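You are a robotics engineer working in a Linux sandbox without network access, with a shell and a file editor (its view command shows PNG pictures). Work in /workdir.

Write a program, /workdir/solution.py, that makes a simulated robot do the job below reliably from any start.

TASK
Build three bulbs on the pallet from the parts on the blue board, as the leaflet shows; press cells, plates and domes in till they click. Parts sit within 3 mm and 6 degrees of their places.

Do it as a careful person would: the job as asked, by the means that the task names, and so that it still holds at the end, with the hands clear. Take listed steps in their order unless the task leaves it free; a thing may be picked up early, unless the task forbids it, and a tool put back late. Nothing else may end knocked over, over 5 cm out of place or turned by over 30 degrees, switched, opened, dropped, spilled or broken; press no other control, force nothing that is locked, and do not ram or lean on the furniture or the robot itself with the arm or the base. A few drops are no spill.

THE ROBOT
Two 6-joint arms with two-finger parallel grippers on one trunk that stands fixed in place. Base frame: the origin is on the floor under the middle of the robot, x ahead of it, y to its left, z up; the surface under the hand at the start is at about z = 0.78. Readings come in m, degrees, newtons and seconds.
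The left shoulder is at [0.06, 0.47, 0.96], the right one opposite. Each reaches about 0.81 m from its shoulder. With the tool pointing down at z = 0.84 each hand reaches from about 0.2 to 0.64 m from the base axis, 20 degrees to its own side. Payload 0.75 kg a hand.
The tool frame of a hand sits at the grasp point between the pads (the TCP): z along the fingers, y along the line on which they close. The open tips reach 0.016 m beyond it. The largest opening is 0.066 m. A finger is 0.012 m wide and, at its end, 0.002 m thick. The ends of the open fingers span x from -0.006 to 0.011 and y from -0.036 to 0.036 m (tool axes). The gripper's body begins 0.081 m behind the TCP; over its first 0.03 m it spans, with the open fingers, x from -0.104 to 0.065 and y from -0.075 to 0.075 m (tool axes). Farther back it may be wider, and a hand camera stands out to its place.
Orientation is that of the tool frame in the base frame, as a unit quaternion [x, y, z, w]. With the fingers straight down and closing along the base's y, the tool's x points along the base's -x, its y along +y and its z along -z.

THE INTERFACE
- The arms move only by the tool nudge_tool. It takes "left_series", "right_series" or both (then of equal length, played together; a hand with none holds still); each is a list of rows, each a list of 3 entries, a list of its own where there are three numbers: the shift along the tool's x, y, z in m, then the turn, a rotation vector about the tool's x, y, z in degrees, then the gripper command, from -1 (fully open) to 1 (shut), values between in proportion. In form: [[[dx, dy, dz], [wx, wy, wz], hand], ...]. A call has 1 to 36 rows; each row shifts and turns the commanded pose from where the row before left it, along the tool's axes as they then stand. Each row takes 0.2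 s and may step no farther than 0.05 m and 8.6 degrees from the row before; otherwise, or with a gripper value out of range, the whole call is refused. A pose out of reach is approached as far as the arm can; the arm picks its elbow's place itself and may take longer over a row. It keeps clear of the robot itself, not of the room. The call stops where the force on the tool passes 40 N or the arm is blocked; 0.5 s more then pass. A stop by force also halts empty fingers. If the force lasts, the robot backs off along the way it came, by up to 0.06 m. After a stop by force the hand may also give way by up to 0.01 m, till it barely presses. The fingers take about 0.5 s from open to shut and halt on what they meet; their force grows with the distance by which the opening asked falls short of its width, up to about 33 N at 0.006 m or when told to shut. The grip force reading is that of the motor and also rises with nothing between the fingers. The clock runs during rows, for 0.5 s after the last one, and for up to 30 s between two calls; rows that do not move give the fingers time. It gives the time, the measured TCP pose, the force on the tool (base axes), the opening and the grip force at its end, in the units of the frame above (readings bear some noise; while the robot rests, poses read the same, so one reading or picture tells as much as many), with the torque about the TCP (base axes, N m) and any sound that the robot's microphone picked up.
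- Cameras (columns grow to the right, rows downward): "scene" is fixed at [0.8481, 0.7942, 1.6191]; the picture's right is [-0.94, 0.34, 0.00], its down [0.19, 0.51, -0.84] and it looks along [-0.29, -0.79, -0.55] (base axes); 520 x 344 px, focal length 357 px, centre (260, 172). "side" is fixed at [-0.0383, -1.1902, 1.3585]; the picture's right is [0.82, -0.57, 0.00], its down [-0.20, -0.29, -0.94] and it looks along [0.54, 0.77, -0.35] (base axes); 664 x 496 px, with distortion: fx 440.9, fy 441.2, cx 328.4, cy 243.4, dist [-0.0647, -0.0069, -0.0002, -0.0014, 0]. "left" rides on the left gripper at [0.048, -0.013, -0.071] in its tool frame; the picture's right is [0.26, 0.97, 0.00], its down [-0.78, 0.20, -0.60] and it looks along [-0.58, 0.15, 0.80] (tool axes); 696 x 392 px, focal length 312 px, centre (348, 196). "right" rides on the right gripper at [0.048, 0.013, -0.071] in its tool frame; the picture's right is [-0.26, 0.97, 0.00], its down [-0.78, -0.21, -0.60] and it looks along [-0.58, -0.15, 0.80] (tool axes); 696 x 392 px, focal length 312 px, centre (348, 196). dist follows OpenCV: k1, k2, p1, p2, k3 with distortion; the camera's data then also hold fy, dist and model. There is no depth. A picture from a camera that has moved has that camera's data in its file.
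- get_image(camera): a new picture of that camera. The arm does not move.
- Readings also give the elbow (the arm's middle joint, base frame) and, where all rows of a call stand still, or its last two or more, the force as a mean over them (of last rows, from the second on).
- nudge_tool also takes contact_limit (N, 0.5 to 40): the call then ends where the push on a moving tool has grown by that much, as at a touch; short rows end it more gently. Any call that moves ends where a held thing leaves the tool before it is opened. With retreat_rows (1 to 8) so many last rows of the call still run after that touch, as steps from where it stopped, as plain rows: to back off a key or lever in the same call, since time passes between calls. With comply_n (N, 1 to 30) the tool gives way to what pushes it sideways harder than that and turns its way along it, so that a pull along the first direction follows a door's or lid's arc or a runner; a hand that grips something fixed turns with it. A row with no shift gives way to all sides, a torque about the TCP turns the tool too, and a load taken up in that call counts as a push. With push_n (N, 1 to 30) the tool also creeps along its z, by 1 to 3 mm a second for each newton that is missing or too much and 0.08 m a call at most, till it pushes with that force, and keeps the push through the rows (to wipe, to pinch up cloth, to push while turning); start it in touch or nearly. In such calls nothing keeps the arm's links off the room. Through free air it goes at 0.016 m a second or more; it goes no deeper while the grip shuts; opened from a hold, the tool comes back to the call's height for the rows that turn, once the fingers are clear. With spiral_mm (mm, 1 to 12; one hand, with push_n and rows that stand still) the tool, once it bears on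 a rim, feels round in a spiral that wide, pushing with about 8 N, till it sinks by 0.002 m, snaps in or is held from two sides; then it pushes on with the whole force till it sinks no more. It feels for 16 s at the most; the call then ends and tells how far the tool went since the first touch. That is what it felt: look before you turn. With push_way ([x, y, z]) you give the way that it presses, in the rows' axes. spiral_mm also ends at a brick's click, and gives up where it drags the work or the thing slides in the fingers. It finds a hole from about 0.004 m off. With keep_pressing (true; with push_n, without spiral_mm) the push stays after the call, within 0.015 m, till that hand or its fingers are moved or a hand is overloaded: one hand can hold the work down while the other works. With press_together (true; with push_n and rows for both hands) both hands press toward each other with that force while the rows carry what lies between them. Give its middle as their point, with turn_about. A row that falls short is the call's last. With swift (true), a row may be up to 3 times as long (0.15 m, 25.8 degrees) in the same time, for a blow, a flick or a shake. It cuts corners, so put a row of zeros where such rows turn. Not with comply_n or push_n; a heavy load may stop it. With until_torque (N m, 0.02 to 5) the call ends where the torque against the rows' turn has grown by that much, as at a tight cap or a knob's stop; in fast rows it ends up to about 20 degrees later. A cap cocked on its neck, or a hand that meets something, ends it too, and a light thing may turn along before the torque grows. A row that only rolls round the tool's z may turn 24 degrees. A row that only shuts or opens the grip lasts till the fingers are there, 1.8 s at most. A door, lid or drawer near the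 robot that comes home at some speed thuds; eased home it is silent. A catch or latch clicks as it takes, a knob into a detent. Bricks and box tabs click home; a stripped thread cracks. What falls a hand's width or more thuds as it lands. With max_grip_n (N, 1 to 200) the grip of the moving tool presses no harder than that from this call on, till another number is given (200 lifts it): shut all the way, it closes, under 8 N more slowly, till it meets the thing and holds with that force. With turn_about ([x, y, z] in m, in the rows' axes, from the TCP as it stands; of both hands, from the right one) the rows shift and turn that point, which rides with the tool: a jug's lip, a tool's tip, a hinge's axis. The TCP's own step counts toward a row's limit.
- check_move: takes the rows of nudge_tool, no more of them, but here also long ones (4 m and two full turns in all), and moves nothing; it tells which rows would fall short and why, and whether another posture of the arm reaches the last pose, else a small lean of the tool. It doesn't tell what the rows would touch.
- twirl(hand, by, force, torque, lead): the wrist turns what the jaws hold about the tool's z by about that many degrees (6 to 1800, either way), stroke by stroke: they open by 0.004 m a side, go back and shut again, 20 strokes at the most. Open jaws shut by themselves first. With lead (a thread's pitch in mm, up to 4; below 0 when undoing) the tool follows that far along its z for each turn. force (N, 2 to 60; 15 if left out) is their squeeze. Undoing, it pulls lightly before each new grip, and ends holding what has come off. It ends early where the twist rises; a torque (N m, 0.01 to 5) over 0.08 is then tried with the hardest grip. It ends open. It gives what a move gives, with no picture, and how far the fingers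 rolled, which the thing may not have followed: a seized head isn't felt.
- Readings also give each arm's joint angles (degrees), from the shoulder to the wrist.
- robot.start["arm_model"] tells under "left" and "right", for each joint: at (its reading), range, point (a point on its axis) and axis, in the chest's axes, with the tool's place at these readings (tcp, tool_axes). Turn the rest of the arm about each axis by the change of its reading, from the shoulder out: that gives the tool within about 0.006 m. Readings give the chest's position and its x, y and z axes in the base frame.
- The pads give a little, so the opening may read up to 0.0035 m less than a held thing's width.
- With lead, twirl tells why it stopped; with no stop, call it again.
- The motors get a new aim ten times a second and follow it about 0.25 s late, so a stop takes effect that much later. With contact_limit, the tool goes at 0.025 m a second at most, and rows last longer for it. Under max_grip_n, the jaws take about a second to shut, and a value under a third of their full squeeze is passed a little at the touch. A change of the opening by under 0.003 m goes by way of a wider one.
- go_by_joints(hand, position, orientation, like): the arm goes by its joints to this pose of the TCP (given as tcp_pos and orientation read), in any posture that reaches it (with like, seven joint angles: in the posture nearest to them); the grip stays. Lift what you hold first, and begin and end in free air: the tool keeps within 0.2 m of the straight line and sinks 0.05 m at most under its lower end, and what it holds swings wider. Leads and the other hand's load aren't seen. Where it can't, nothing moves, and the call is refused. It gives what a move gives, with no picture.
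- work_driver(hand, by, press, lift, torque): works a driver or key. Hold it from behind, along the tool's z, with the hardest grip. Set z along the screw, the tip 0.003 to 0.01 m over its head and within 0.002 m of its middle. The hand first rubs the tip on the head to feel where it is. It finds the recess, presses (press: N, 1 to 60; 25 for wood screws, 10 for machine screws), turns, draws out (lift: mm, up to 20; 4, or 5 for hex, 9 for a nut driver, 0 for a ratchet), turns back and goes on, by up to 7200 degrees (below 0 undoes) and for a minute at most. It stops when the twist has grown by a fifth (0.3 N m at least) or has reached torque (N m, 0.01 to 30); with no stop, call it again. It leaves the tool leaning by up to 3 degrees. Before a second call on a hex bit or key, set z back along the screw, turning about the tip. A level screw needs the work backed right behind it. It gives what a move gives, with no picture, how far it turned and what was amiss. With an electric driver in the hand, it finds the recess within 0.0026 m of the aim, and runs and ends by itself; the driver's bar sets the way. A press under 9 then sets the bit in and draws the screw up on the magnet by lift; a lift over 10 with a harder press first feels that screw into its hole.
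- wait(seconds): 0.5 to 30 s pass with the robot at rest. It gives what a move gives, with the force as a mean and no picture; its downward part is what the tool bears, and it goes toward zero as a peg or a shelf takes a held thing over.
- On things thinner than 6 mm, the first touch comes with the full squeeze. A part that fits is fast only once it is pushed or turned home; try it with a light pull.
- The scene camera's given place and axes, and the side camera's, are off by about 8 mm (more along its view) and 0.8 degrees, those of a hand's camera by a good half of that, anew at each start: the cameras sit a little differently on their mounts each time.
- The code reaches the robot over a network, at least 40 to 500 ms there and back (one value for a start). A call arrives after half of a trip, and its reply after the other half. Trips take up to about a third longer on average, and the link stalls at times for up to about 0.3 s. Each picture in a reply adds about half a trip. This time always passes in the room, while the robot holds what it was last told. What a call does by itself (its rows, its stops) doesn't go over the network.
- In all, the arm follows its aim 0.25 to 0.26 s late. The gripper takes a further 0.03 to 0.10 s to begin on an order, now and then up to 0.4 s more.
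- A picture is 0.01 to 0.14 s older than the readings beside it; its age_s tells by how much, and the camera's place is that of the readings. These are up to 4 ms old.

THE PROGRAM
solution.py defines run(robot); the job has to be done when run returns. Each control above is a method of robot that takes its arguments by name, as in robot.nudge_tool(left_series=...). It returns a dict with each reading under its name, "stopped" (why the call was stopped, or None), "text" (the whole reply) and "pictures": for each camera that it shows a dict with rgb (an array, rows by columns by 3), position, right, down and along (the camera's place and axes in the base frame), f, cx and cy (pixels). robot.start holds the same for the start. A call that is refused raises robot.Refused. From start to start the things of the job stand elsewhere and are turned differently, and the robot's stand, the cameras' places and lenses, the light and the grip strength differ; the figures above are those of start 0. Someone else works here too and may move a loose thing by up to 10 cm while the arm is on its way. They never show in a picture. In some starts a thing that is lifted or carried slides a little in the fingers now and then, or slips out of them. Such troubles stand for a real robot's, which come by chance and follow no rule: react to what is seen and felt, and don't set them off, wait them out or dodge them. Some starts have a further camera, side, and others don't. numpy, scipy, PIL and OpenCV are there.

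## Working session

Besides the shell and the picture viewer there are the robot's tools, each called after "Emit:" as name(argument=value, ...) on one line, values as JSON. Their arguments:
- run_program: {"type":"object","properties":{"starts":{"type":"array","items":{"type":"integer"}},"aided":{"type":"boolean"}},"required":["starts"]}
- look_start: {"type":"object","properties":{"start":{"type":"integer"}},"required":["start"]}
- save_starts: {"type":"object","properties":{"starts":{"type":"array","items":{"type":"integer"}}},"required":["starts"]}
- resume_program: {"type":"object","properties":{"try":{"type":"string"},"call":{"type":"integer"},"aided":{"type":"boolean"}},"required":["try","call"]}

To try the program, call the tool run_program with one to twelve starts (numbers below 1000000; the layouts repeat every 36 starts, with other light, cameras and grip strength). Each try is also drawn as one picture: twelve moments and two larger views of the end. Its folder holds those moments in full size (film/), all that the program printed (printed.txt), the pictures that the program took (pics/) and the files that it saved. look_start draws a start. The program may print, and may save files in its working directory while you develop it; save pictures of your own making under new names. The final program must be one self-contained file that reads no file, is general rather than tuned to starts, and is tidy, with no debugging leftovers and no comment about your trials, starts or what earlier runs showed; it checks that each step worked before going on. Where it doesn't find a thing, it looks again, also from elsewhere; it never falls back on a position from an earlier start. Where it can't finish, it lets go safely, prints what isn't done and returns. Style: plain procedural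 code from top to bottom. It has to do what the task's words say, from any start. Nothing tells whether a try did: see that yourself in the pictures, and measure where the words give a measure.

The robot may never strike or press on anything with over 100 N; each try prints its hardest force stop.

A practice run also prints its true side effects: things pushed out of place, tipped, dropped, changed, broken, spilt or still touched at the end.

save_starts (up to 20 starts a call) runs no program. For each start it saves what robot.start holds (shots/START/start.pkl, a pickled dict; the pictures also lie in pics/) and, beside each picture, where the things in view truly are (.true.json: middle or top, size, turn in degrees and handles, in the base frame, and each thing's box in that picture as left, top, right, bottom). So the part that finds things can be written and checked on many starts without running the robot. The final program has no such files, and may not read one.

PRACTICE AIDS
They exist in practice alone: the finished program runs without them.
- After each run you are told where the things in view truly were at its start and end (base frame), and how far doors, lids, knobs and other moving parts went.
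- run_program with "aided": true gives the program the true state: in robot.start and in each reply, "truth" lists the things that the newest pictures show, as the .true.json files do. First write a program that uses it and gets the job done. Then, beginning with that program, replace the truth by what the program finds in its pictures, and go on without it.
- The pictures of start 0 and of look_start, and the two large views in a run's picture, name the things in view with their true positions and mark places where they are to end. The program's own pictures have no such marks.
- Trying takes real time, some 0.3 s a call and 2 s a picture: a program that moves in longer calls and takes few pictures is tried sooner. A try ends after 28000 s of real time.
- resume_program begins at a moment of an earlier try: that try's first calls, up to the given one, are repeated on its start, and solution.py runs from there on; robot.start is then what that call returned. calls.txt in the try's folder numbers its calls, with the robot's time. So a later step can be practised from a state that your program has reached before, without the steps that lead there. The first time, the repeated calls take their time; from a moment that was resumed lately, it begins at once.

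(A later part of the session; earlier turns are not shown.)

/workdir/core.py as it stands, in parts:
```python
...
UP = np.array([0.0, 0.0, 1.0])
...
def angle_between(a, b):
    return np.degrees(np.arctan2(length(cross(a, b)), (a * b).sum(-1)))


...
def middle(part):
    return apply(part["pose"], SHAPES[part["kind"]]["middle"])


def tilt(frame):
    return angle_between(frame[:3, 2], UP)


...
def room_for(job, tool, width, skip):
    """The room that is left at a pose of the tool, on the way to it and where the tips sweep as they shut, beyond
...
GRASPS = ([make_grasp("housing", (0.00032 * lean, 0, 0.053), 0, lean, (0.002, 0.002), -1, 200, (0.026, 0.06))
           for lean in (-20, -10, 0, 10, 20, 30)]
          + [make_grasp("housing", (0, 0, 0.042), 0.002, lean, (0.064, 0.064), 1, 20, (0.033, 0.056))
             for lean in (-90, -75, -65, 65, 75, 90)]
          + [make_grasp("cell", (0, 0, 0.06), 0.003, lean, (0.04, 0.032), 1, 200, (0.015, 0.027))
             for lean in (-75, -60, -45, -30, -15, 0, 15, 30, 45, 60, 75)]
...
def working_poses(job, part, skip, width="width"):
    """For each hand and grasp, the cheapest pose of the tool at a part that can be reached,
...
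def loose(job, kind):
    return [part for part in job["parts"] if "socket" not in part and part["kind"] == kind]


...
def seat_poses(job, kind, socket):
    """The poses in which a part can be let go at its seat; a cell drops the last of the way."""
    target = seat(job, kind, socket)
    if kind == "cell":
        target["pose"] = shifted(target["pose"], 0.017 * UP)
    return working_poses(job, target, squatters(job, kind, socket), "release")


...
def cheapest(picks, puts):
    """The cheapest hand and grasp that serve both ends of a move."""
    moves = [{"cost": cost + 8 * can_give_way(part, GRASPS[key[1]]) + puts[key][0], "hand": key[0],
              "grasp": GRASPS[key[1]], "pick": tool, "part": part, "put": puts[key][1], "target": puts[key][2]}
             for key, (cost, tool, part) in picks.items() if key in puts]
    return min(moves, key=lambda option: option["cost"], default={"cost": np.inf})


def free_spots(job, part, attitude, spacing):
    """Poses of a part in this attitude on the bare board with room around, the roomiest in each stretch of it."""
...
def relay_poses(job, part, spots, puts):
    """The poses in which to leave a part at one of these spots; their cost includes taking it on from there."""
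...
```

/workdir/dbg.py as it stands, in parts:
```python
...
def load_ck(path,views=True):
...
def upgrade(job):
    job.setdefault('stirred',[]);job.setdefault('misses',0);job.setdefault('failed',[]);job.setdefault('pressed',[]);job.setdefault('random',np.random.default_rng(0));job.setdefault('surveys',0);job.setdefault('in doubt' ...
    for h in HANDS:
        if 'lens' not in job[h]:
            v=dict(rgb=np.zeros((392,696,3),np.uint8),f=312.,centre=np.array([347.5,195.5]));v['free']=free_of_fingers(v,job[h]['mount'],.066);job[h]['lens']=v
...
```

```bash
cd /workdir; cat src/6_do.py src/7_run.py
```

```text
# ---------------------------------------------------------------- picking up

def aligned(frame, onto):
    """The frame moved onto another's origin and axis, with as little spin as can be."""
    return pose(onto[:3, 3], turn_onto(frame[:3, 2], onto[:3, 2]) @ frame[:3, :3])


def forget(job, part):
    job["parts"] = [other for other in job["parts"] if other is not part]


def refit(part, view):
    """Sharpen a part's pose with a new picture, or follow it if it has been shifted a little.
    False if the picture does not show the part there."""
    kind, views = part["kind"], [view] + part.get("views", [])[:5]
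    stayed = fit_part(kind, part["pose"], views, (5, 3, 2, 2), (0.002, 0.002, 0.001, 3, 3, 3))
    here = merit(fit_part(kind, stayed["pose"], [view], (2, 2), (0.0004, 0.0004, 0.0004, 0.5, 0.5, 0.5)))
    moved = max([fit_part(kind, part["pose"], [view], reaches, (0.005, 0.005, 0.0004, 1, 1, 5))
                 for reaches in ((25, 16, 12, 8, 5, 3, 2, 2), (9, 5, 3, 2, 2))], key=merit)
    if max(here, merit(moved)) < 0.55:
        return False
    part.update(laid_to_rest(dict(stayed, views=views) if here > 0.75 * merit(moved) else dict(moved, views=[view])))
    return True


def take_hold(job, hand):
    """Shut on a part or spread in it. A housing creeps off fingers that spread hard, so those then ease."""
    grasp = job[hand]["held"]["grasp"]
    set_grip(job, hand, grasp["grip"], max_grip_n=grasp["force"])
    if grasp["grip"] < 0:
        set_grip(job, hand, grip_for(opening(job, hand) + 0.0015))


def is_holding(job, hand):
    """Whether the fingers halt where the part is; eased ones have to feel for it."""
    if job[hand]["held"]["grasp"]["grip"] < 0:
        take_hold(job, hand)
    return fingers_halted(job, hand)


def fingers_halted(job, hand):
    low, high = job[hand]["held"]["grasp"]["reads"]
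    return low < opening(job, hand) < high


def check_hold(job, hand):
    """Measure how the part sits in the fingers; False if the picture does not show that.
    The part is taken to have slid only if that fits clearly better."""
    held = job[hand]["held"]
    view = dict(look(job, hand), frame=job[hand]["mount"])
    swing = 0.5 if held["kind"] == "dome" else 6
    searches = (0.001, (4, 3, 2, 2)), (0.003, (12, 8, 5, 3, 2, 2)), (0.006, (30, 20, 12, 7, 4, 2, 2))
    fits = [fit_part(held["kind"], held["pose"], [view], reaches, (shift, 0.0007, shift, swing, swing, swing),
                     held["grasp"]["spot"]) for shift, reaches in searches]
    fit = max(fits, key=lambda fit: merit(fit) + 0.08 * (fit is fits[0]))
    if merit(fit) > 0.4:
        held["pose"] = fit["pose"]
    return merit(fit) > 0.4


def let_go(job, hand, width):
    """Stop pushing, bring the fingers to this opening and draw them back."""
    arm, read = job[hand], read_pose(job["reply"], hand)
    arm.update(held=None, slack=np.zeros(6))
    send(job, hand, rows_along(arm, read, [read]) + still_rows(2, arm["grip"]) + still_rows(3, grip_for(width)))
    clear = shifted(backed_off(tool_pose(job, hand), 0.01), 0.01 * UP)
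    move(job, hand, clear, shifted(backed_off(clear, 0.025), 0.015 * UP), pace=0.008)


def grip_part(job, plan):
    """Bring the fingers round the part, where it was last seen, and take hold. True if they then halt on it."""
    hand, grasp, part = plan["hand"], plan["grasp"], plan["part"]
    tool = aligned(plan["pick"] @ inverse(grasp["tool"]), part["pose"]) @ grasp["tool"]
    if not settle(job, hand, tool, FINGERTIP, tool[:3, 2], (0.0013, 0.0015), 11):
        return False
    job[hand]["held"] = {"kind": part["kind"], "pose": inverse(tool_pose(job, hand)) @ part["pose"], "grasp": grasp}
    take_hold(job, hand)
    return fingers_halted(job, hand)


def lift(job, hand):
    """Lift what is held. A housing's neck tapers, so there the opening tells how far it has slid."""
    held = job[hand]["held"]
    if not move(job, hand, shifted(tool_pose(job, hand), 0.04 * UP), pace=0.007) or not fingers_halted(job, hand):
        return False
    if held["kind"] == "housing" and held["grasp"]["grip"] > 0:
        height = np.interp(opening(job, hand) / 2 + 0.0005, *SHAPES["housing"]["corners"].T)
        held["pose"] = held["pose"] @ pose(UP * max(0.0465 - height, 0))
    return True


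def pick_up(job, plan):
    """Look at the part once more, grip it and lift it. True if it is then in the hand."""
    hand, grasp, part = plan["hand"], plan["grasp"], plan["part"]
    job[hand]["grip"] = grip_for(grasp["width"])
    expected = apply(part["pose"], grasp["spot"][2] * UP)
    if travel(job, hand, backed_off(plan["pick"])) and refit(part, look(job, hand)):
        if length(apply(part["pose"], grasp["spot"][2] * UP) - expected) > 0.008:
            return False
        if grip_part(job, plan) and lift(job, hand):
            forget(job, part)
            check_hold(job, hand)
            return True
        let_go(job, hand, grasp["width"])
    job["failed"].append(plan["pick"])
    job["in doubt"] = True
    return False


# ---------------------------------------------------------------- putting down

RIM_Z = SEAT_Z["housing"] + SHAPES["housing"]["height"]
# For each kind of part, how high its foot is when it is lined up just clear of its seat, where it is then sent
# to touch it, when it has surely entered it and at the deepest that it is pressed; and the most force to use.
FITTING = {"housing": (0.826, 0.815, 0.8185, 0.815, 3), "cell": (0.827, 0.817, 0.8175, 0.8145, 2),
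           "plate": (0.888, 0.881, 0, 0.875, 11), "dome": (0.889, 0.885, 0, 0.879, 11)}
# Where to aim, one try after the other, if a part does not go in.
AIMS = np.r_[np.zeros((2, 3)), 0.0015 * spokes(3), -0.0025 * spokes(3)]
PRESS_HEIGHT = {"cell": 0.073, "plate": 0.015, "dome": 0.04}


def held_pose(job, hand):
    return tool_pose(job, hand) @ job[hand]["held"]["pose"]


def tool_for(job, plan, height):
    """The tool's pose at which the held part stands as its target does, over where it is aimed and at this height."""
    held = job[plan["hand"]]["held"]["pose"]
    place = pose([*plan["aim"][:2], height], plan["target"]["pose"][:3, :3])
    return aligned(plan["put"] @ held, place) @ inverse(held)


def lower(job, plan, height, within, tries, free=True):
    hand = plan["hand"]
    return settle(job, hand, tool_for(job, plan, height), job[hand]["held"]["pose"][:3, 3], -UP, within, tries, free)


def press(job, hand, target, point, most):
    """Press a point of the tool down to its place at the target, the harder the longer it is held up,
    till it is there or something clicks."""
    clicks, force, before = job["clicks"], 2.0, np.inf
    for _ in range(16):
        height = -miss_at(job, hand, target, point)[2]
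        force, before = force * (1.55 if height > before - 0.0007 else 1), height
        if height < 0 or force > 1.1 * most or not bear_down(job, hand, target, point, force) or job["clicks"] > clicks:
            break


def bring_over(job, plan):
    """Carry the part to just above its target, and measure its hold again there. False if that fails."""
    hand, target = plan["hand"], plan["target"]
    height = target["pose"][2, 3]
    if "socket" in target:
        height = SOCKETS[0][2] if target["kind"] == "housing" else RIM_Z
    if not travel(job, hand, tool_for(job, plan, height + 0.02)) or not fingers_halted(job, hand):
        return False
    return check_hold(job, hand) or is_holding(job, hand)


def put_in(job, plan):
    """Lower the held part to its target; press a plate or a dome till it clicks. True if it may be let go."""
    hand, kind, clicks = plan["hand"], plan["target"]["kind"], job["clicks"]
    if "socket" not in plan["target"]:
        if lower(job, plan, plan["aim"][2] + 0.005, (0.002, 0.002), 8):
            lower(job, plan, plan["aim"][2] - 0.001, (0.003, 0.001), 3, free=False)
        return True
    clear, touch, entered, deepest, force = FITTING[kind]
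    lower(job, plan, clear, (0.001, 0.0016), 11)
    lower(job, plan, touch, (0.003, 0.002), 1, free=False)
    if job["clicks"] == clicks and fingers_halted(job, hand):
        press(job, hand, tool_for(job, plan, deepest), job[hand]["held"]["pose"][:3, 3], force)
    return job["clicks"] > clicks or held_pose(job, hand)[2, 3] < entered


def check_seat(job, part, socket):
    """See whether a part that has been left at a bulb is squarely in its seat, askew on it or gone."""
    fit = fit_on_seat(job, part["kind"], socket, look_closely(job, middle(part)))
    if merit(fit) > 0.6:
        forget(job, part)
        job["parts"].append(fit)
    else:
        part.pop("socket", None)
        job["in doubt"] = True


def try_target(job, plan):
    """Try the held part at its target, aiming a little differently after each miss, till it is in or lost.
    A housing sits ever worse in the fingers, so it is soon left in its socket's mouth to be taken anew."""
    hand, is_housing = plan["hand"], plan["target"]["kind"] == "housing"
    for attempt in range(len(AIMS)):
        plan["aim"] = plan["target"]["pose"][:3, 3] + AIMS[job["misses"] % len(AIMS)]
        if not fingers_halted(job, hand):
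            break
        if bring_over(job, plan):
            job["misses"] = 0 if put_in(job, plan) else job["misses"] + 1
            stretched = not reachable(job[hand], tool_pose(job, hand), stretch=0.565)
            if job["misses"] == 0 or is_housing and (attempt >= 3 or stretched):
                break


def put_down(job, plan):
    """Put the held part at its target, let go and see where it has come to rest."""
    hand, target, clicks = plan["hand"], plan["target"], job["clicks"]
    try_target(job, plan)
    lost = not fingers_halted(job, hand)
    part = dict(target, pose=aligned(held_pose(job, hand), target["pose"]), sided=plan["part"].get("sided"))
    in_housing = target["kind"] == "cell" and "socket" in target and not lost
    let_go(job, hand, opening(job, hand) + 0.007 if in_housing else plan["grasp"]["width"])
    part["home"] = job["clicks"] > clicks
    if lost and not part["home"]:
        job["in doubt"] = True
        return
    job["parts"].append(part)
    if "socket" in part:
        if part["kind"] == "housing":
            check_seat(job, part, part["socket"])
    elif not refit(part, look(job, hand)):
        job["in doubt"] = not any(refit(part, view) for view in look_closely(job, middle(part)))


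def hover_over(job, part, socket):
    """Bring shut fingers over a bulb. Gives the hand, or None if none gets there, and its pose
    with the tips where the top of the part belongs."""
    top = shifted(seat(job, part["kind"], socket)["pose"], PRESS_HEIGHT[part["kind"]] * UP)
    poses = working_poses(job, {"kind": "press", "pose": top}, [part])
    if not poses:
        return None, top
    (hand, _), (_, tool, _) = min(poses.items(), key=lambda item: item[1][0])
    make_way_for(job, hand)
    job[hand]["grip"] = 1.0
    return hand if travel(job, hand, shifted(tool, 0.026 * UP)) else None, tool


def press_home(job, part):
    """Press on a part's top with shut fingers. If it does not click, look how it lies,
    unless it has now been seen in its seat and pressed three times."""
    clicks, socket = job["clicks"], part["socket"]
    hand, tool = hover_over(job, part, socket)
    if hand:
        settle(job, hand, shifted(tool, 0.004 * UP), FINGERTIP, -UP, (0.0015, 0.002), 7)
        press(job, hand, shifted(tool, -0.013 * UP), FINGERTIP, 18)
        move(job, hand, shifted(tool, 0.036 * UP), pace=0.01)
    part["home"] = job["clicks"] > clicks
    if part["home"]:
        return
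    job["failed"].append(tool)
    job["pressed"] += [(part["kind"], socket)] * ("support" in part)
    if job["pressed"].count((part["kind"], socket)) < 3:
        check_seat(job, part, socket)
    else:
        print(f"The {part['kind']} of bulb {socket + 1} is in its seat, but no click was heard.")
        job["clicks"] += 1
        part["home"] = True


def stir(job, cell, socket):
    """Run shut fingers round the inside of a housing, so that a cell that sticks askew in it comes free and drops."""
    job["stirred"].append(socket)
    hand, tool = hover_over(job, cell, socket)
    if hand:
        away = unit((socket_top(job, socket) - apply(cell["pose"], 0.06 * UP)) * [1, 1, 0])
        angles, sense = np.arange(0, 401, 20), (-1) ** len(job["stirred"])
        radii = np.interp(angles, (0, 90, 320, 400), (0.012, 0.02, 0.02, 0.012))
        ring = [shifted(tool, 0.005 * tool[:3, 2] * [1, 1, 0] + radius * turn(sense * angle * UP) @ away)
                for angle, radius in zip(angles, radii)]
        if settle(job, hand, ring[0], FINGERTIP, -UP, (0.002, 0.0015), 7):
            follow(job, hand, [pose_to_read(job[hand], place) for place in ring], free=False)
        move(job, hand, shifted(tool_pose(job, hand), 0.036 * UP), pace=0.01)
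    check_seat(job, cell, socket)


def straighten(job, dome, centre):
    """Take a bulb that sticks askew in its socket by its dome, whose centre is seen here, and stand it upright."""
    target = seat(job, "dome", dome["socket"])
    seen = {"kind": "dome", "pose": pose(centre - DOME_CENTRE)}
    plan = cheapest(*[working_poses(job, part, [dome]) for part in (seen, target)])
    if plan["cost"] == np.inf:
        return
    hand = plan["hand"]
    plan.update(put=plan["pick"], aim=target["pose"][:3, 3])
    make_way_for(job, hand)
    job[hand]["grip"] = -1.0
    travel(job, hand, backed_off(plan["pick"]))
    look(job, hand)
    if grip_part(job, plan):
        lower(job, plan, held_pose(job, hand)[2, 3], (0.0015, 0.003), 5, free=False)
        press(job, hand, tool_for(job, plan, SEAT_Z["dome"] - 0.001), job[hand]["held"]["pose"][:3, 3], 5)
    let_go(job, hand, FULL_OPENING)
# ---------------------------------------------------------------- the job

def do_next(job):
    """Do the next thing that is to be done. False if there is none, or no way to do it is found."""
    clicked = [part for part in seated(job) if part["home"] and part["kind"] != "housing"]
    if len(clicked) > max(job["clicks"], 0):
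        clicked[-1]["home"] = False
    for part in seated(job):
        if not part["home"]:
            press_home(job, part)
            return True
    kind = kind_due(job)
    if kind is None:
        return False
    for socket in open_sockets(job, "cell"):
        if squatters(job, "cell", socket) and not job["in doubt"] and job["stirred"].count(socket) < 6:
            stir(job, squatters(job, "cell", socket)[0], socket)
            return True
    plan = None
    if not job["in doubt"] and loose(job, kind):
        plan = plan_rescue(job, kind) or plan_move(job, kind)
    if plan is None:
        job["surveys"] += 1
        if job["surveys"] > 4:
            return False
        survey(job)
        return True
    make_way_for(job, plan["hand"])
    if pick_up(job, plan):
        job["surveys"] = 0
        put_down(job, plan)
    return True


def inspect(job):
    """Look at the finished bulbs and straighten those that stand askew. Gives the domes that are not seen in place."""
    doubtful = seated(job, "dome")
    for attempt in range(4):
        spots = np.vstack([circle(middle(dome), 0.03, 6) for dome in doubtful])
        views = tour(job, viewing_poses(job, spots, 0.2, 2 + len(doubtful)))
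        fits = [(dome, fit_on_seat(job, "dome", dome["socket"], views)) for dome in doubtful]
        doubtful = [dome for dome, fit in fits if merit(fit) < 0.5 or "socket" not in fit]
        askew = [(dome, fit) for dome, fit in fits if merit(fit) > 0.5 and "socket" not in fit]
        if not doubtful or attempt == 3:
            break
        for dome, fit in askew:
            straighten(job, dome, apply(fit["pose"], DOME_CENTRE))
        doubtful = seated(job, "dome") if askew else doubtful
    return doubtful


def set_down_anywhere(job, hand):
    """Lower what a hand still holds till it rests on something, and let go."""
    held = job[hand]["held"]
    drop = apply(held_pose(job, hand), surface(held["kind"]))[:, 2].min() - MAT_Z
    for down in np.arange(0, drop, 0.015):
        if not settle(job, hand, shifted(tool_pose(job, hand), -min(0.015, drop - down) * UP), FINGERTIP, -UP,
                      (0.01, 0.002), 3, free=False):
            break
    let_go(job, hand, held["grasp"]["release"])


def build(job):
    """Build the bulbs as far as can be. Gives what is not done."""
    if not set_up(job):
        return ["the board was not found"]
    for _ in range(60):
        if not do_next(job):
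            break
    missing = [f"bulb {socket + 1} has no {kind} clicked in" for kind in KINDS for socket in range(3)
               if not any(part["socket"] == socket and part["home"] for part in seated(job, kind))]
    return missing or [f"bulb {dome['socket'] + 1} is not seen upright in its socket" for dome in inspect(job)]


def new_job(robot):
    return {"robot": robot, "reply": robot.start, "random": np.random.default_rng(0), "clicks": 0, "surveys": 0,
            "misses": 0, "in doubt": False, "parts": [], "failed": [], "pressed": [], "stirred": [],
            "pallet": np.eye(4), "leaflet": leaflet_pose(0.15, 0, 0),
            **{hand: new_arm(robot.start, hand) for hand in HANDS}}


def run(robot):
    job = new_job(robot)
    try:
        undone = build(job)
    except robot.Refused as refusal:
        undone = [f"the work was broken off, as a move was refused ({refusal})"]
    for hand in HANDS:
        if job[hand]["held"]:
            set_down_anywhere(job, hand)
        park(job, hand)
    print("Not done: " + "; ".join(undone) if undone else "All three bulbs are built.")
```

```bash
cd /workdir; cat pl.py dbg.py stub.py; cat src/5_go.py
```

```text
"""offline: plan whole jobs with perfect execution. pl.py RUN_start:ck ..."""
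import sys,time
from off import *
from multiprocessing import Pool
def simulate(job,name):
    o=['== %s'%name];t0=time.process_time();l=[]
    for it in range(30):
        k=kind_due(job)
        if k is None: break
        m=plan_rescue(job,k) or (plan_move(job,k) if loose(job,k) else None)
        if not m: l.append('NONE(%s %s)'%(k,[((middle(p)[:2]*1000).round(),int(tilt(p['pose']))) for p in loose(job,k)]));break
        g=m['grasp'];T=m['target']
        l.append('%s%s%s%s>%s L%d c%.0f'%(g['kind'][0].upper(),m['hand'][0],'n' if g['width']==.064 else '',' t%d'%tilt(m['part']['pose']) if tilt(m['part']['pose'])>25 else '',T.get('socket','(%d,%d%s)'%(*(T['pose'][:2,3]*1000),' lying' if tilt(T['pose'])>45 else '')),g['lean'],m['cost']))
        forget(job,m['part']);new=dict(T,home=True,views=[])
        if m['part'].get('sided') and 'socket' not in T: new.update(pose=m['put']@inverse(m['pick'])@m['part']['pose'],sided=True)
        job['parts'].append(new)
    return '%s %.0fs: '%(name,time.process_time()-t0)+' | '.join(l)
def one(a):
    r,n=a.split(':');job=dbg.load_ck('/workdir/runs/%s/ck_%s.pkl'%(r,n),False);dbg.upgrade(job)
    return simulate(job,'%2d %s'%(int(r.split('start')[1])%36,r))
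if __name__=='__main__':
    cv2.setNumThreads(1)
    for o in Pool(2).imap(one,sys.argv[1:]): print(o,flush=True)
"""development harness: logs, checkpoints and truth comparison round core.py"""
import core,pickle,time,sys,os,resource
from core import *
np.set_printoptions(precision=1,suppress=True,linewidth=170,floatmode='fixed')
NAMES={'white housing':'housing','wired cell':'cell','light plate':'plate','opal dome':'dome'}
LOG=open('log.txt','w')
def log(*a): print(*a,file=LOG,flush=True)
class Counted:
    def __init__(s,robot,n=0): s.r=robot;s.n=n;s.start=robot.start;s.truth=robot.start.get('truth');s.Refused=robot.Refused;s.pics=0;s.t=0
    def __getattr__(s,k):
        f=getattr(s.r,k)
        def g(**a):
            if s.n>=S.get('cap',800): raise SystemError('call cap')
            r=f(**a);s.n+=1;s.t=r.get('t',s.t)
            if k=='get_image': s.truth=r.get('truth');s.pics+=1;jumps(s.truth,r)
            if r.get('stopped') or r.get('heard'): log('      call',s.n,k,{q:v for q,v in a.items() if 'series' not in q and q!='push_way'},'stopped:',r.get('stopped'),'heard:',r.get('heard'))
            if 'out of reach' in r.get('text',''): log('      call',s.n,'REACH',r['text'].split('arm can:')[1].split('\n')[0][:110])
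            return r
        return g
S={}
def jumps(T,r):
    seen=S.setdefault('seen',{})
    for t in T or []:
        if 'centre' not in t or 'b0' not in S or not (t['name'] in NAMES or t['name'] in('bulb pallet','blue kit board','bulb leaflet')): continue
        c=np.array(t['centre'])-S['b0'];L=seen.setdefault(t['name'],[]);job=S.get('job')
        if job and any(job[h]['held'] and np.linalg.norm(tool_pose(job,h)[:3,3]-c)<.075 for h in HANDS): continue
        if not any(np.linalg.norm(c-d)<(.006 if t['name'] in NAMES else .0025) for d in L):
            L.append(c)
            if job and not (t['name'] in NAMES and np.hypot(*(np.array(SOCKETS)-c)[:,:2].T).min()<.003): log('      NEW',t['name'],c*1000,'tilt',t['tilt'],'yaw',t['yaw'])
def truth_of(job,part):
    T=job['robot'].truth
    if not T or 'b0' not in S: return ''
    m=middle(part) if part['kind']!='cell' else apply(part['pose'],UP*.037)
    L=[t for t in T if NAMES.get(t['name'])==part['kind']]
    if not L: return 'no truth'
    t=min(L,key=lambda t:np.linalg.norm(np.array(t['centre'])-S['b0']-m))
    return 'err %s tilt %.1f/%d foot %.0f'%((m-(np.array(t['centre'])-S['b0']))*1000,tilt(part['pose']),t['tilt'],t['foot_top_z'][0]*1000)
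def wrap(name):
    def deco(f):
        old=getattr(core,name)
        setattr(core,name,lambda *a,**k:f(old,*a,**k))
    return deco
def checkpoint(job):
    n=job['robot'].n;j={k:v for k,v in job.items() if k not in('reply','robot')};j['reply']={k:v for k,v in job['reply'].items() if k!='pictures'}
    j['parts']=[dict(p) for p in job['parts']]
    for p in j['parts']:
        ids=[]
        for v in p.get('views',[]):
            if 'file' not in v:
                S['nv']=S.get('nv',0)+1;v['file']=os.path.abspath('view_%d_%d.pkl'%(n,S['nv']))
                pickle.dump({k:x for k,x in v.items() if k not in('masks','white','blue','clear')},open(v['file'],'wb'))
            ids.append(v['file'])
        p['views']=ids
    pickle.dump((j,S.get('b0')),open('ck_%d.pkl'%n,'wb'))
def load_ck(path,views=True):
    job,S['b0']=pickle.load(open(path,'rb'));cache={}
    for p in job['parts']:
        if not views: p['views']=[]
        for f in p['views']:
            if f not in cache: cache[f]=v=pickle.load(open(f,'rb'));add_colours(v,job[v['hand']]['board'])
        p['views']=[cache[f] for f in p['views']]
    if S['b0'] is None: del S['b0']
    return job
@wrap('do_next')
def _(old,job):
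    checkpoint(job);log('STEP call',job['robot'].n,'t %.0f'%job['robot'].t,'cpu %.0f'%time.process_time());S['job']=job
    return old(job)
@wrap('take_stock')
def _(old,job,views,least):
    old(job,views,least);S['job']=job
    log('stock',' | '.join('%s %s t%.0f m%.2f'%(p['kind'][0],(middle(p)[:2]*1000).round().astype(int),tilt(p['pose']),merit(p)) for p in job['parts'] if 'socket' not in p))
    for name,L in S.get('seen',{}).items():
        for c in L if name in NAMES and 'first' not in S else []:
            if not any(p['kind']==NAMES[name] and np.linalg.norm(middle(p)-c)<.012 for p in job['parts']): log('  MISSED',name,c*1000)
    S['first']=1
@wrap('pick_up')
def _(old,job,plan):
    g=plan['grasp'];t=plan['target']
    log('  PLAN',plan['hand'],g['kind'],'w%.0f lean %d h%.0f cost %.1f'%(g['width']*1000,g['lean'],g['spot'][2]*1000,plan['cost']),'from',plan['part']['pose'][:3,3]*1000,'t%.0f'%tilt(plan['part']['pose']),'to',t.get('socket',t['pose'][:3,3]*1000),'t%.0f'%tilt(t['pose']),'wrist',np.array(posture(job[plan['hand']],plan['pick']))*[1000,1,1,1],np.array(posture(job[plan['hand']],plan['put']))*[1000,1,1,1])
    r=old(job,plan);log('  picked',r);return r
@wrap('look')
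def _(old,job,hand):
    e=tool_pose(job,hand);v=old(job,hand);S['last']=v
    log('    look pic',job['robot'].pics,'call',job['robot'].n,'marks',S.get('marks'),'shift',step_between(e,tool_pose(job,hand))[:3]*1000);return v
@wrap('learn_errors')
def _(old,*a):
    S['marks']=old(*a);return S['marks']
@wrap('fit_part')
def _(old,*a,**k):
    r=old(*a,**k);S.get('fits',[]).append(r);return r
@wrap('refit')
def _(old,part,view,*a,**k):
    p=part['pose'];r=old(part,view,*a,**k)
    log('    refit',part['kind'],r,'merit %.2f'%(merit(part) if 'support' in part else 0),'moved',step_between(p,aligned(p,part['pose']))*[1000,1000,1000,1,1,1],'foot',part['pose'][:3,3]*1000,truth_of(S['job'],part));return r
@wrap('check_hold')
def _(old,job,hand):
    h=job[hand]['held'];p=h['pose'];S['fits']=[];r=old(job,hand);F=S.pop('fits');fit=max(F,key=lambda f:merit(f)+.08*(f is F[0]));w=dict(h,pose=held_pose(job,hand))
    log('    hold pic %d merit %.2f seen %d open %.1f'%(job['robot'].pics,merit(fit),fit['seen'],opening(job,hand)*1000),'moved',step_between(p,aligned(p,h['pose']))*[1000,1000,1000,1,1,1],truth_of(job,w));return r
@wrap('settle')
def _(old,job,hand,target,point,*a,**k):
    n=job['robot'].n;S['trace']=[miss_at(job,hand,target,point)];r=old(job,hand,target,point,*a,**k)
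    R=turn([0,0,outward(job[hand],target[:3,3])]);log('    trace',' '.join('%.1f,%.1f,%.1f'%tuple(m[:3]@R*1000) for m in S['trace']))
    log('    settle',r,job['robot'].n-n,'calls miss',miss_at(job,hand,target,point)*[1000,1000,1000,1,1,1],'z %.1f'%(apply(tool_pose(job,hand),point)[2]*1000));return r
@wrap('travel')
def _(old,job,hand,target):
    r=old(job,hand,target);m=miss_at(job,hand,target,FINGERTIP);S.setdefault('arr',[]).append(length(m[:3]))
    log('    arrive',hand[0],m*[1000,1000,1000,1,1,1],'bias',job[hand]['bias']);return r
@wrap('advance')
def _(old,job,hand,target,point,*a,**k):
    r=old(job,hand,target,point,*a,**k);S.setdefault('trace',[]).append(miss_at(job,hand,target,point));return r
@wrap('bear_down')
def _(old,job,hand,target,point,force):
    r=old(job,hand,target,point,force);R=turn([0,0,outward(job[hand],tool_pose(job,hand)[:3,3])])
    log('    bear',force,'miss',miss_at(job,hand,target,point)[:3]@R*1000,'F',np.array(job['reply'][hand+'_ft_force'])@R);return r
@wrap('put_in')
def _(old,job,plan):
    key=(plan['target']['kind'],plan['target'].get('socket'))
    if key[1] is not None and key[0] in S.get('sabotage',{}) and key not in S.setdefault('done',[]) and key[1] in S['sabotage'][key[0]][1]:
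        S['done'].append(key);a=np.random.uniform(0,6.28);plan['aim']=plan['aim']+S['sabotage'][key[0]][0]*np.array([np.cos(a),np.sin(a),0])
        r=old(job,plan);log('  SABOTAGE',key,r);return True
    r=old(job,plan);log('  PUT',plan['target']['kind'],'aim',(plan['aim']-plan['target']['pose'][:3,3])[:2]*1000,r,'foot',(held_pose(job,plan['hand'])-plan['target']['pose'])[:3,3]*1000,'open %.1f'%(opening(job,plan['hand'])*1000));return r
@wrap('fit_on_seat')
def _(old,job,kind,socket,views):
    iis=core.is_in_seat;core.is_in_seat=lambda q,t:(S.update(raw=dict(q)),iis(q,t))[1]
    r=old(job,kind,socket,views);core.is_in_seat=iis;p=dict(r,pose=S['raw']['pose']);log('    onseat',kind,socket,'views',len(p['views']),'merit %.2f'%merit(p),'socket' in p,(p['pose']-seat(job,kind,socket)['pose'])[:3,3]*1000,'tilt %.1f'%tilt(p['pose']),truth_of(job,p) if merit(p)>.6 and 'robot' in job else '');return r
@wrap('look_closely')
def _(old,job,place):
    log('  CLOSE',place*1000,'from pic',job['robot'].pics+1);return old(job,place)
@wrap('press_home')
def _(old,job,part):
    old(job,part);log('  PRESS',part['kind'],part['home'])
@wrap('stir')
def _(old,job,cell,socket):
    log('  STIR',socket);old(job,cell,socket)
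@wrap('survey')
def _(old,job):
    log('  SURVEY from pic',job['robot'].pics+1);old(job)
@wrap('inspect')
def _(old,job):
    checkpoint(job);log('INSPECT call',job['robot'].n,'from pic',job['robot'].pics+1);return old(job)
@wrap('straighten')
def _(old,job,dome,centre):
    log('  STRAIGHTEN',dome['socket'],centre*1000);return old(job,dome,centre)
@wrap('follow_pallet')
def _(old,job,views):
    old(job,views);log('  pallet',(apply(job['pallet'],SOCKETS[1])-SOCKETS[1])[:2]*1000,'yaw %.2f'%turn_vector(job['pallet'][:3,:3])[2])
@wrap('calibrate')
def _(old,arm,views):
    r=old(arm,views);log('  calibrate',r,arm['errors'][:6]);return r
@wrap('set_grip')
def _(old,job,hand,grip,**k):
    r=old(job,hand,grip,**k)
    if k: log('    grip %.1f'%(opening(job,hand)*1000))
    return r
def upgrade(job):
    job.setdefault('stirred',[]);job.setdefault('misses',0);job.setdefault('failed',[]);job.setdefault('pressed',[]);job.setdefault('random',np.random.default_rng(0));job.setdefault('surveys',0);job.setdefault('in doubt',False)
    for h in HANDS:
        if 'lens' not in job[h]:
            v=dict(rgb=np.zeros((392,696,3),np.uint8),f=312.,centre=np.array([347.5,195.5]));v['free']=free_of_fingers(v,job[h]['mount'],.066);job[h]['lens']=v
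def summary(job):
    print('END',' '.join('%s%d'%(k[0],sum(bool(p.get('home')) for p in seated(job,k))) for k in KINDS),'calls',job['robot'].n,'t %.0f cpu %.0f'%(job['robot'].t,time.process_time()),'MB',resource.getrusage(resource.RUSAGE_SELF).ru_maxrss//1024)
def run(robot,resume=None,steps=None):
    if steps:
        st=core.do_next;c=iter(range(99));core.do_next=lambda job:st(job) if next(c)<steps else checkpoint(job) or log('STOP call',job['robot'].n)
    T=robot.start.get('truth')
    if T and not resume: S['b0']=np.array([t for t in T if t['name']=='blue kit board'][0]['centre'][:2]+[0]);jumps(T,None);log('board',S['b0']*1000)
    if resume:
        job=load_ck('/workdir/runs/%s/ck_%d.pkl'%resume);job['robot']=Counted(robot,resume[1]);S['job']=job
        upgrade(job);core.new_job=lambda r:job;core.set_up=lambda j:True
    try: core.run(Counted(robot))
    finally:
        if 'job' in S: summary(S['job'])
import sys; sys.path.insert(0,'/workdir')
import dbg
def run(robot): dbg.run(robot)
# ---------------------------------------------------------------- getting about

def crossing(arm, start, end):
    """Readings on the straight way between two, with the wrist's joints turning evenly."""
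    first, last = wrist_state(arm, start), wrist_state(arm, end)
    count = int(max(length(end[:3, 3] - start[:3, 3]) / 0.035, length(last[3:] - first[3:]) / 7)) + 2
    return [within_reach(arm, pose(place, tool_axes(arm, state)), 0.597)
            for place, state in zip(np.linspace(start[:3, 3], end[:3, 3], count), np.linspace(first, last, count))]


def carried_points(job, hand):
    """Points on the gripper and on what it holds, in the tool's frame."""
    held = job[hand]["held"]
    load = apply(held["pose"], surface(held["kind"], 8)) if held else np.zeros((0, 3))
    return np.r_[gripper_points(max(opening(job, hand), (1 - job[hand]["grip"]) * FULL_OPENING / 2)), load]


def travel(job, hand, target):
    """Rise, cross over as low as is safe and come down to the target. False if the arm was stopped."""
    arm = job[hand]
    ends = read_pose(job["reply"], hand), pose_to_read(arm, target)
    points, options = carried_points(job, hand), []
    for height in np.arange(min(end[2, 3] for end in ends), 1.12, 0.015):
        path = crossing(arm, *[shifted(end, UP * max(height - end[2, 3], 0)) for end in ends])
        gap = gaps(job, np.array([apply(true_pose(arm, read), points) for read in path])).min()
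        options.append((min(gap, 0.022) - 0.02 * height, path))
        if gap > 0.022:
            break
    path = max(options, key=lambda option: option[0])[1]
    return follow(job, hand, line(ends[0], path[0], 0.025) + path + path[-1:] + line(path[-1], ends[1], 0.018))


def park(job, hand):
    arm = job[hand]
    place = apply(arm["base"], arm["shoulder"] + [0.22, 0, 0.12])
    if length(tool_pose(job, hand)[:3, 3] - place) > 0.04:
        travel(job, hand, pose(place, pointing(outward(arm, place))))


def make_way_for(job, hand):
    park(job, HANDS[1 - HANDS.index(hand)])


# ---------------------------------------------------------------- looking

def viewing_pose(arm, target, distance, slant, yaw):
    """The tool's pose that shows the target just above the fingertips, seen at this slant."""
    axes = pointing(yaw, slant - 20)
    return pose(target - distance * pointing(yaw, slant)[:, 2] - axes @ arm["read_mount"][:3, 3], axes)


def viewing_poses(job, spots, height, count):
    """Poses of the hands, drawn anew each time, that together show these spots best and from all sides."""
    random, options, gains = job["random"], [], []
    for hand in HANDS:
        arm = job[hand]
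        for target in random.choice(spots, 12 * count + 150):
            slant, yaw = random.uniform(0, 40), 0.7 * outward(arm, target) + random.uniform(-50, 50)
            tool = viewing_pose(arm, target, height / np.cos(np.radians(slant)), slant, yaw)
            if strain(arm, tool) < 10 and gaps(job, apply(tool, gripper_points(FULL_OPENING)[::5])).min() > height / 6:
                view = dict(arm["lens"], frame=tool @ arm["mount"])
                rays = spots - view["frame"][:3, 3]
                sharpness = sample(view["free"], project(view, spots)) * (height / length(rays)) ** 3
                gains.append(sharpness[:, None, None] * (np.eye(3) - unit(rays)[:, :, None] * unit(rays)[:, None]))
                options.append((hand, tool))
    known, chosen = 0.1 * np.eye(3), []
    while options and len(chosen) < count:
        best = np.argmin((np.linalg.det(known + np.array(gains)) ** -0.15).sum(1))
        known = known + gains.pop(best)
        chosen.append(options.pop(best))
    return sorted(chosen, key=lambda option: (option[0], -option[1][1, 3]))


def overview_poses(job):
    xs, ys = np.meshgrid(*[np.arange(*span, 0.05) for span in WORK_AREA])
    spots = np.stack([xs, ys, np.full_like(xs, 0.81)], -1).reshape(-1, 3)
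    return viewing_poses(job, spots[gap_to_leaflet(job["leaflet"], spots) > 0], 0.33, 20)


def clear_of(view, parts):
    """The mask of the pixels that neither the fingers nor these parts hide."""
    hidden = np.zeros_like(view["free"])
    for part in parts:
        points = apply(part["pose"], surface(part["kind"]))
        if ((points - view["frame"][:3, 3]) @ view["frame"][:3, 2]).min() > 0.005:
            fill_hull(hidden, project(view, points))
    return view["free"] * (1 - cv2.dilate(hidden, np.ones((7, 7), np.uint8)))


def in_world(view, arm, held):
    return dict(held, pose=view["frame"] @ inverse(arm["mount"]) @ held["pose"])


def look(job, hand):
    """Take a picture with a hand's camera, and learn from the landmarks in it."""
    arm = job[hand]
    view = snapshot(job, hand)
    view["clear"] = clear_of(view, job["parts"] + ([in_world(view, arm, arm["held"])] if arm["held"] else []))
    allow_drift(arm, 0.0003, 0.03)
    learn_errors(arm, [view], np.r_[BOARD_MARKS, pallet_marks(job["pallet"])], (6, 4, 2))
    add_colours(view, arm["board"])
    return view


def tour(job, poses, shoot=look):
    """Take a picture at each of these poses."""
    views = []
    for hand, tool in poses:
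        make_way_for(job, hand)
        job[hand]["grip"] = -1.0
        travel(job, hand, tool)
        views.append(shoot(job, hand))
    return views


def look_closely(job, place):
    return tour(job, viewing_poses(job, np.r_[circle(place, 0.035, 8), [place + 0.035 * UP]], 0.2, 3))


# ---------------------------------------------------------------- taking stock

def follow_pallet(job, views):
    """Measure where the pallet stands on the board; what is seated on it has moved along."""
    pallet = job["pallet"]
    for reach in (9, 6, 4, 2):
        centre, normal, pull = apply(pallet, SOCKETS[1]), np.diag([4e4, 4e4, 0.1]), np.zeros(3)
        for view in views_of(views, centre, 0.1):
            misses, found, jacobian = landmark_misses(view, pallet_marks(pallet), reach)
            swing = np.r_[np.radians(cross(UP, view["frame"][:3, 3] - centre)), UP]
            jacobian, weights = np.c_[jacobian[:, :2], jacobian @ swing], found * trust(misses, reach)
            normal, pull = normal + jacobian.T @ (weights[:, None] * jacobian), pull + jacobian.T @ (weights * misses)
        x, y, yaw = np.linalg.solve(normal, pull)
        pallet = shifted(turned_about(centre, yaw * UP) @ pallet, [x, y, 0])
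    for part in seated(job):
        part["pose"] = pallet @ inverse(job["pallet"]) @ part["pose"]
    job["pallet"] = pallet


def is_in_seat(part, seat_pose):
    """A dome is nearly a ball, so only its centre counts."""
    point, lean = (DOME_CENTRE, 0) if part["kind"] == "dome" else (np.zeros(3), tilt(part["pose"]))
    miss = apply(part["pose"], point) - apply(seat_pose, point)
    return length(miss[:2]) < 0.004 and abs(miss[2]) < 0.004 and lean < 6


def peering_into(view, housing):
    """The picture with all of a housing masked out but what its mouth shows."""
    hidden = np.zeros_like(view["free"])
    fill_hull(hidden, project(view, apply(housing["pose"], surface("housing"))))
    fill_hull(hidden, project(view, apply(housing["pose"], circle(BORE[0][-2] * UP, BORE[1][-2], 24))), 0)
    return dict(view, free=view["free"] * (1 - hidden))


def fit_on_seat(job, kind, socket, views):
    """The best fit of a part that is in its seat in a bulb, or lies askew on it.
    Less is asked of a cell, whose circuit board hides much of what the housing's mouth shows."""
    target = seat(job, kind, socket)["pose"]
    views = views_of(views, apply(target, SHAPES[kind]["middle"]))[:6]
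    if kind == "cell":
        views = [peering_into(view, seat(job, "housing", socket)) for view in views]
    raised = shifted(target, (0.02 if kind == "cell" else 0.007) * UP)
    guesses = [target] + [raised @ turned_about(0.01 * UP, 15 * way) for way in spokes(8)]
    fits = [fit_part(kind, guess, views, reaches)
            for guess in guesses for reaches in ((10, 7, 5, 3, 2, 2), (4, 3, 2, 2))]
    part = dict(max(fits, key=merit), views=views)
    if kind == "cell":
        part["support"] *= 1.8 * part["seen"] / (part["seen"] + 40)
    if is_in_seat(part, target):
        part.update(pose=target, socket=socket, home=kind == "housing")
    return part


def take_stock(job, views, least):
    """Replace all that is known of the loose parts by what these pictures show with at least this merit."""
    wanted, due = {kind: 3 - len(seated(job, kind)) for kind in KINDS}, kind_due(job)
    found = [part for socket in open_sockets(job, due) for part in [fit_on_seat(job, due, socket, views)]
             if merit(part) > 0.65]
    found += [part for part in find_parts(job, views, wanted, seated(job) + found) if merit(part) > least]
    job["parts"] = seated(job) + [part for kind in KINDS
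                                  for part in [part for part in found if part["kind"] == kind][:wanted[kind]]]


def forget_missing_housings(job, views):
    """Count a socket as empty again if its housing, while still open, is no longer seen in it."""
    for socket in set(open_sockets(job, "plate")) - set(open_sockets(job, "housing")):
        fit = fit_on_seat(job, "housing", socket, views)
        if fit["seen"] > 200 and merit(fit) < 0.3:
            job["parts"] = [part for part in job["parts"] if part.get("socket") != socket]


def sort_out(job, views):
    """Take stock from an overview, and look more closely at what is unsure or may hide in a bulb."""
    follow_pallet(job, views)
    forget_missing_housings(job, views)
    take_stock(job, views, 0.4)
    due = kind_due(job)
    unsure = [part for kind in KINDS for part in loose(job, kind) if merit(part) < 0.75]
    if due and sum(merit(part) > 0.75 for part in loose(job, due)) < len(open_sockets(job, due)):
        unsure += [seat(job, due, socket) for socket in open_sockets(job, due)]
    if unsure:
        take_stock(job, views + [view for part in unsure for view in look_closely(job, middle(part))], 0.6)
    job["in doubt"] = False


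def survey(job):
    """Look over the whole work area anew, from other places than the last time."""
    sort_out(job, tour(job, overview_poses(job)))


def calibrate_hand(job, hand, poses):
    """Calibrate a hand on the board. Gives the pictures that it took, or none if it failed."""
    views = tour(job, [option for option in poses if option[0] == hand], snapshot)
    travel(job, hand, max(views, key=lambda view: (blueness(view) > 0.12).sum())["tool"])
    set_grip(job, hand, 0.0)
    views.append(snapshot(job, hand))
    if not calibrate(job[hand], views):
        return []
    job[hand]["board"] = board_colour(views)
    for view in views:
        add_colours(view, job[hand]["board"])
    return views


def set_up(job):
    """Find the board, calibrate both hands on it and find what is on it. False if the board is not found."""
    start = job["robot"].start
    scene = make_view(start["pictures"]["scene"], picture_pose(start["pictures"]["scene"]))
    board = find_board([scene] + [job[hand]["lens"] for hand in HANDS])
    for hand in HANDS:
        job[hand]["base"] = inverse(board)
    poses, overview = overview_poses(job), []
    for hand in HANDS:
        views = calibrate_hand(job, hand, poses) or calibrate_hand(job, hand, overview_poses(job))
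        if not views:
            return False
        overview += views
    job["leaflet"] = find_leaflet(overview)
    sort_out(job, overview)
    return True
```

```bash
cd /workdir; ls runs | grep -E "^03[4-7]" | tr '\n' ' '; echo; for r in runs/034_start* runs/035_start* runs/037_start*; do [ -d $r ] && echo -n "$(basename $r):$(ls $r | grep ^ck_ | sed 's/ck_//;s/.pkl//' | sort -n | head -1) "; done; echo; python3 pl.py 035_start145:48 037_start181:48
```

```text
034_start109 034_start111 034_start112 034_start114 034_start115 034_start116 034_start119 034_start120 034_start122 034_start130 034_start132 034_start134 035_start145 035_start146 035_start148 035_start149 035_start150 035_start170 035_start171 035_start173 035_start175 035_start177 035_start178 036_start0 037_start181 037_start190 037_start193 037_start195 037_start196 037_start197 037_start198 037_start199 037_start200 037_start201 037_start203 
034_start109:76 034_start111:48 034_start112:48 034_start114:48 034_start115:48 034_start116:48 034_start119:48 034_start120:48 034_start122:48 034_start130:48 034_start132:48 034_start134:48 035_start145:48 035_start146:48 035_start148:48 035_start149:48 035_start150:48 035_start170:48 035_start171:48 035_start173:48 035_start175:48 035_start177:48 035_start178:48 037_start181:48 037_start190:55 037_start193:48 037_start195:48 037_start196:48 037_start197:48 037_start198:48 037_start199:56 037_start200:48 037_start201:49 037_start203:55 
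 1 035_start145 21s: Hl>1 L30 c3 | Hl>0 L20 c1 | Hl t65>(-20,96) L30 c17 | Hr>2 L20 c1 | Cl>0 L15 c1 | Cl>1 L30 c3 | Cr>2 L15 c1 | Pl>0 L15 c2 | Pr>1 L15 c0 | Pr>2 L0 c0 | Dr>0 L30 c2 | Dr>1 L15 c1 | Dr>2 L0 c0
 1 037_start181 20s: Hl>0 L20 c0 | Hl>1 L30 c3 | Hl t65>(-20,96) L30 c17 | Hr>2 L20 c1 | Cl>0 L15 c1 | Cr>1 L30 c2 | Cr>2 L15 c2 | Pl>0 L15 c2 | Pr>1 L15 c0 | Pr>2 L0 c0 | Dr>0 L30 c3 | Dr>1 L15 c1 | Dr>2 L0 c0
```

```bash
cd /workdir; cat > /tmp/a.py <<'E'
import sys; sys.path.insert(0,'/workdir')
from off import *
for a in sys.argv[1:]:
    r,n=a.split(':');job=dbg.load_ck('/workdir/runs/%s/ck_%s.pkl'%(r,n),False);dbg.upgrade(job)
    for p in loose(job,'housing'):
        if tilt(p['pose'])<25: continue
        print(a,middle(p)*1000,tilt(p['pose']),p['pose'][:3,2])
        picks=working_poses(job,p,[p])
        for k,(c,t,_) in picks.items(): print('  ',k[0],GRASPS[k[1]]['width'],GRASPS[k[1]]['lean'],'%.1f'%c,'slant %.0f'%angle_between(t[:3,2],-UP), 'room %.1f'%(1000*room_for(job,t,GRASPS[k[1]]['width'],[p])))
        for s in range(3):
            puts=seat_poses(job,'housing',s)
            print('  socket',s,[(k[0],GRASPS[k[1]]['lean'],round(c,1)) for k,(c,t,_) in puts.items() if GRASPS[k[1]]['width']>.01], cheapest(picks,puts)['cost'])
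        stands=relay_poses(job,p,free_spots(job,p,np.eye(4),0.055),puts)
        print('  stands',[(k[0],GRASPS[k[1]]['lean'],round(c,1)) for k,(c,t,_) in stands.items()])
E
python3 /tmp/a.py 035_start145:48 037_start181:48
```

```text
035_start145:48 [149.7 282.3 805.7] 65.93742470756528 [-0.9  0.0  0.4]
   left 0.064 -75 1.5 slant 14 room 14.1
   left 0.064 -65 0.6 slant 1 room 11.6
   left 0.064 65 3.1 slant 1 room 9.7
   left 0.064 75 4.6 slant 9 room 10.8
   left 0.064 90 8.6 slant 26 room 12.5
  socket 0 [] inf
  socket 1 [('left', 65, np.float64(10.8)), ('right', 65, np.float64(8.7))] 13.956999655588831
  socket 2 [('left', 65, np.float64(6.0)), ('right', 65, np.float64(3.8)), ('left', 75, np.float64(9.8)), ('right', 75, np.float64(6.7))] 9.14273415464801
  stands [('left', -20, np.float64(7.0)), ('left', -10, np.float64(6.9)), ('left', 0, np.float64(6.6)), ('left', 10, np.float64(6.5)), ('left', 20, np.float64(6.7)), ('left', 30, np.float64(7.2)), ('left', 65, np.float64(26.3)), ('left', 75, np.float64(29.0)), ('right', -20, np.float64(5.3)), ('right', -10, np.float64(5.1)), ('right', 0, np.float64(5.0)), ('right', 10, np.float64(5.1)), ('right', 20, np.float64(5.3)), ('right', 30, np.float64(5.9)), ('right', 65, np.float64(9.9))]
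037_start181:48 [149.4 282.6 806.0] 65.26520563677815 [-0.9  0.0  0.4]
   left 0.064 -75 1.6 slant 14 room 14.2
   left 0.064 -65 0.6 slant 1 room 12.9
   left 0.064 65 3.1 slant 1 room 9.8
   left 0.064 75 4.7 slant 10 room 10.9
   left 0.064 90 8.8 slant 32 room 12.3
  socket 0 [] inf
  socket 1 [('left', 65, np.float64(10.6)), ('right', 65, np.float64(8.3))] 13.672439062913089
  socket 2 [('left', 65, np.float64(6.1)), ('right', 65, np.float64(3.8)), ('left', 75, np.float64(9.7)), ('right', 75, np.float64(6.6))] 9.219571523204744
  stands [('left', -20, np.float64(7.1)), ('left', -10, np.float64(7.0)), ('left', 0, np.float64(6.7)), ('left', 10, np.float64(6.6)), ('left', 20, np.float64(6.7)), ('left', 30, np.float64(7.2)), ('left', 65, np.float64(14.4)), ('left', 75, np.float64(29.1)), ('right', -20, np.float64(5.3)), ('right', -10, np.float64(5.1)), ('right', 0, np.float64(5.0)), ('right', 10, np.float64(5.1)), ('right', 20, np.float64(5.3)), ('right', 30, np.float64(5.9)), ('right', 65, np.float64(9.9))]
```

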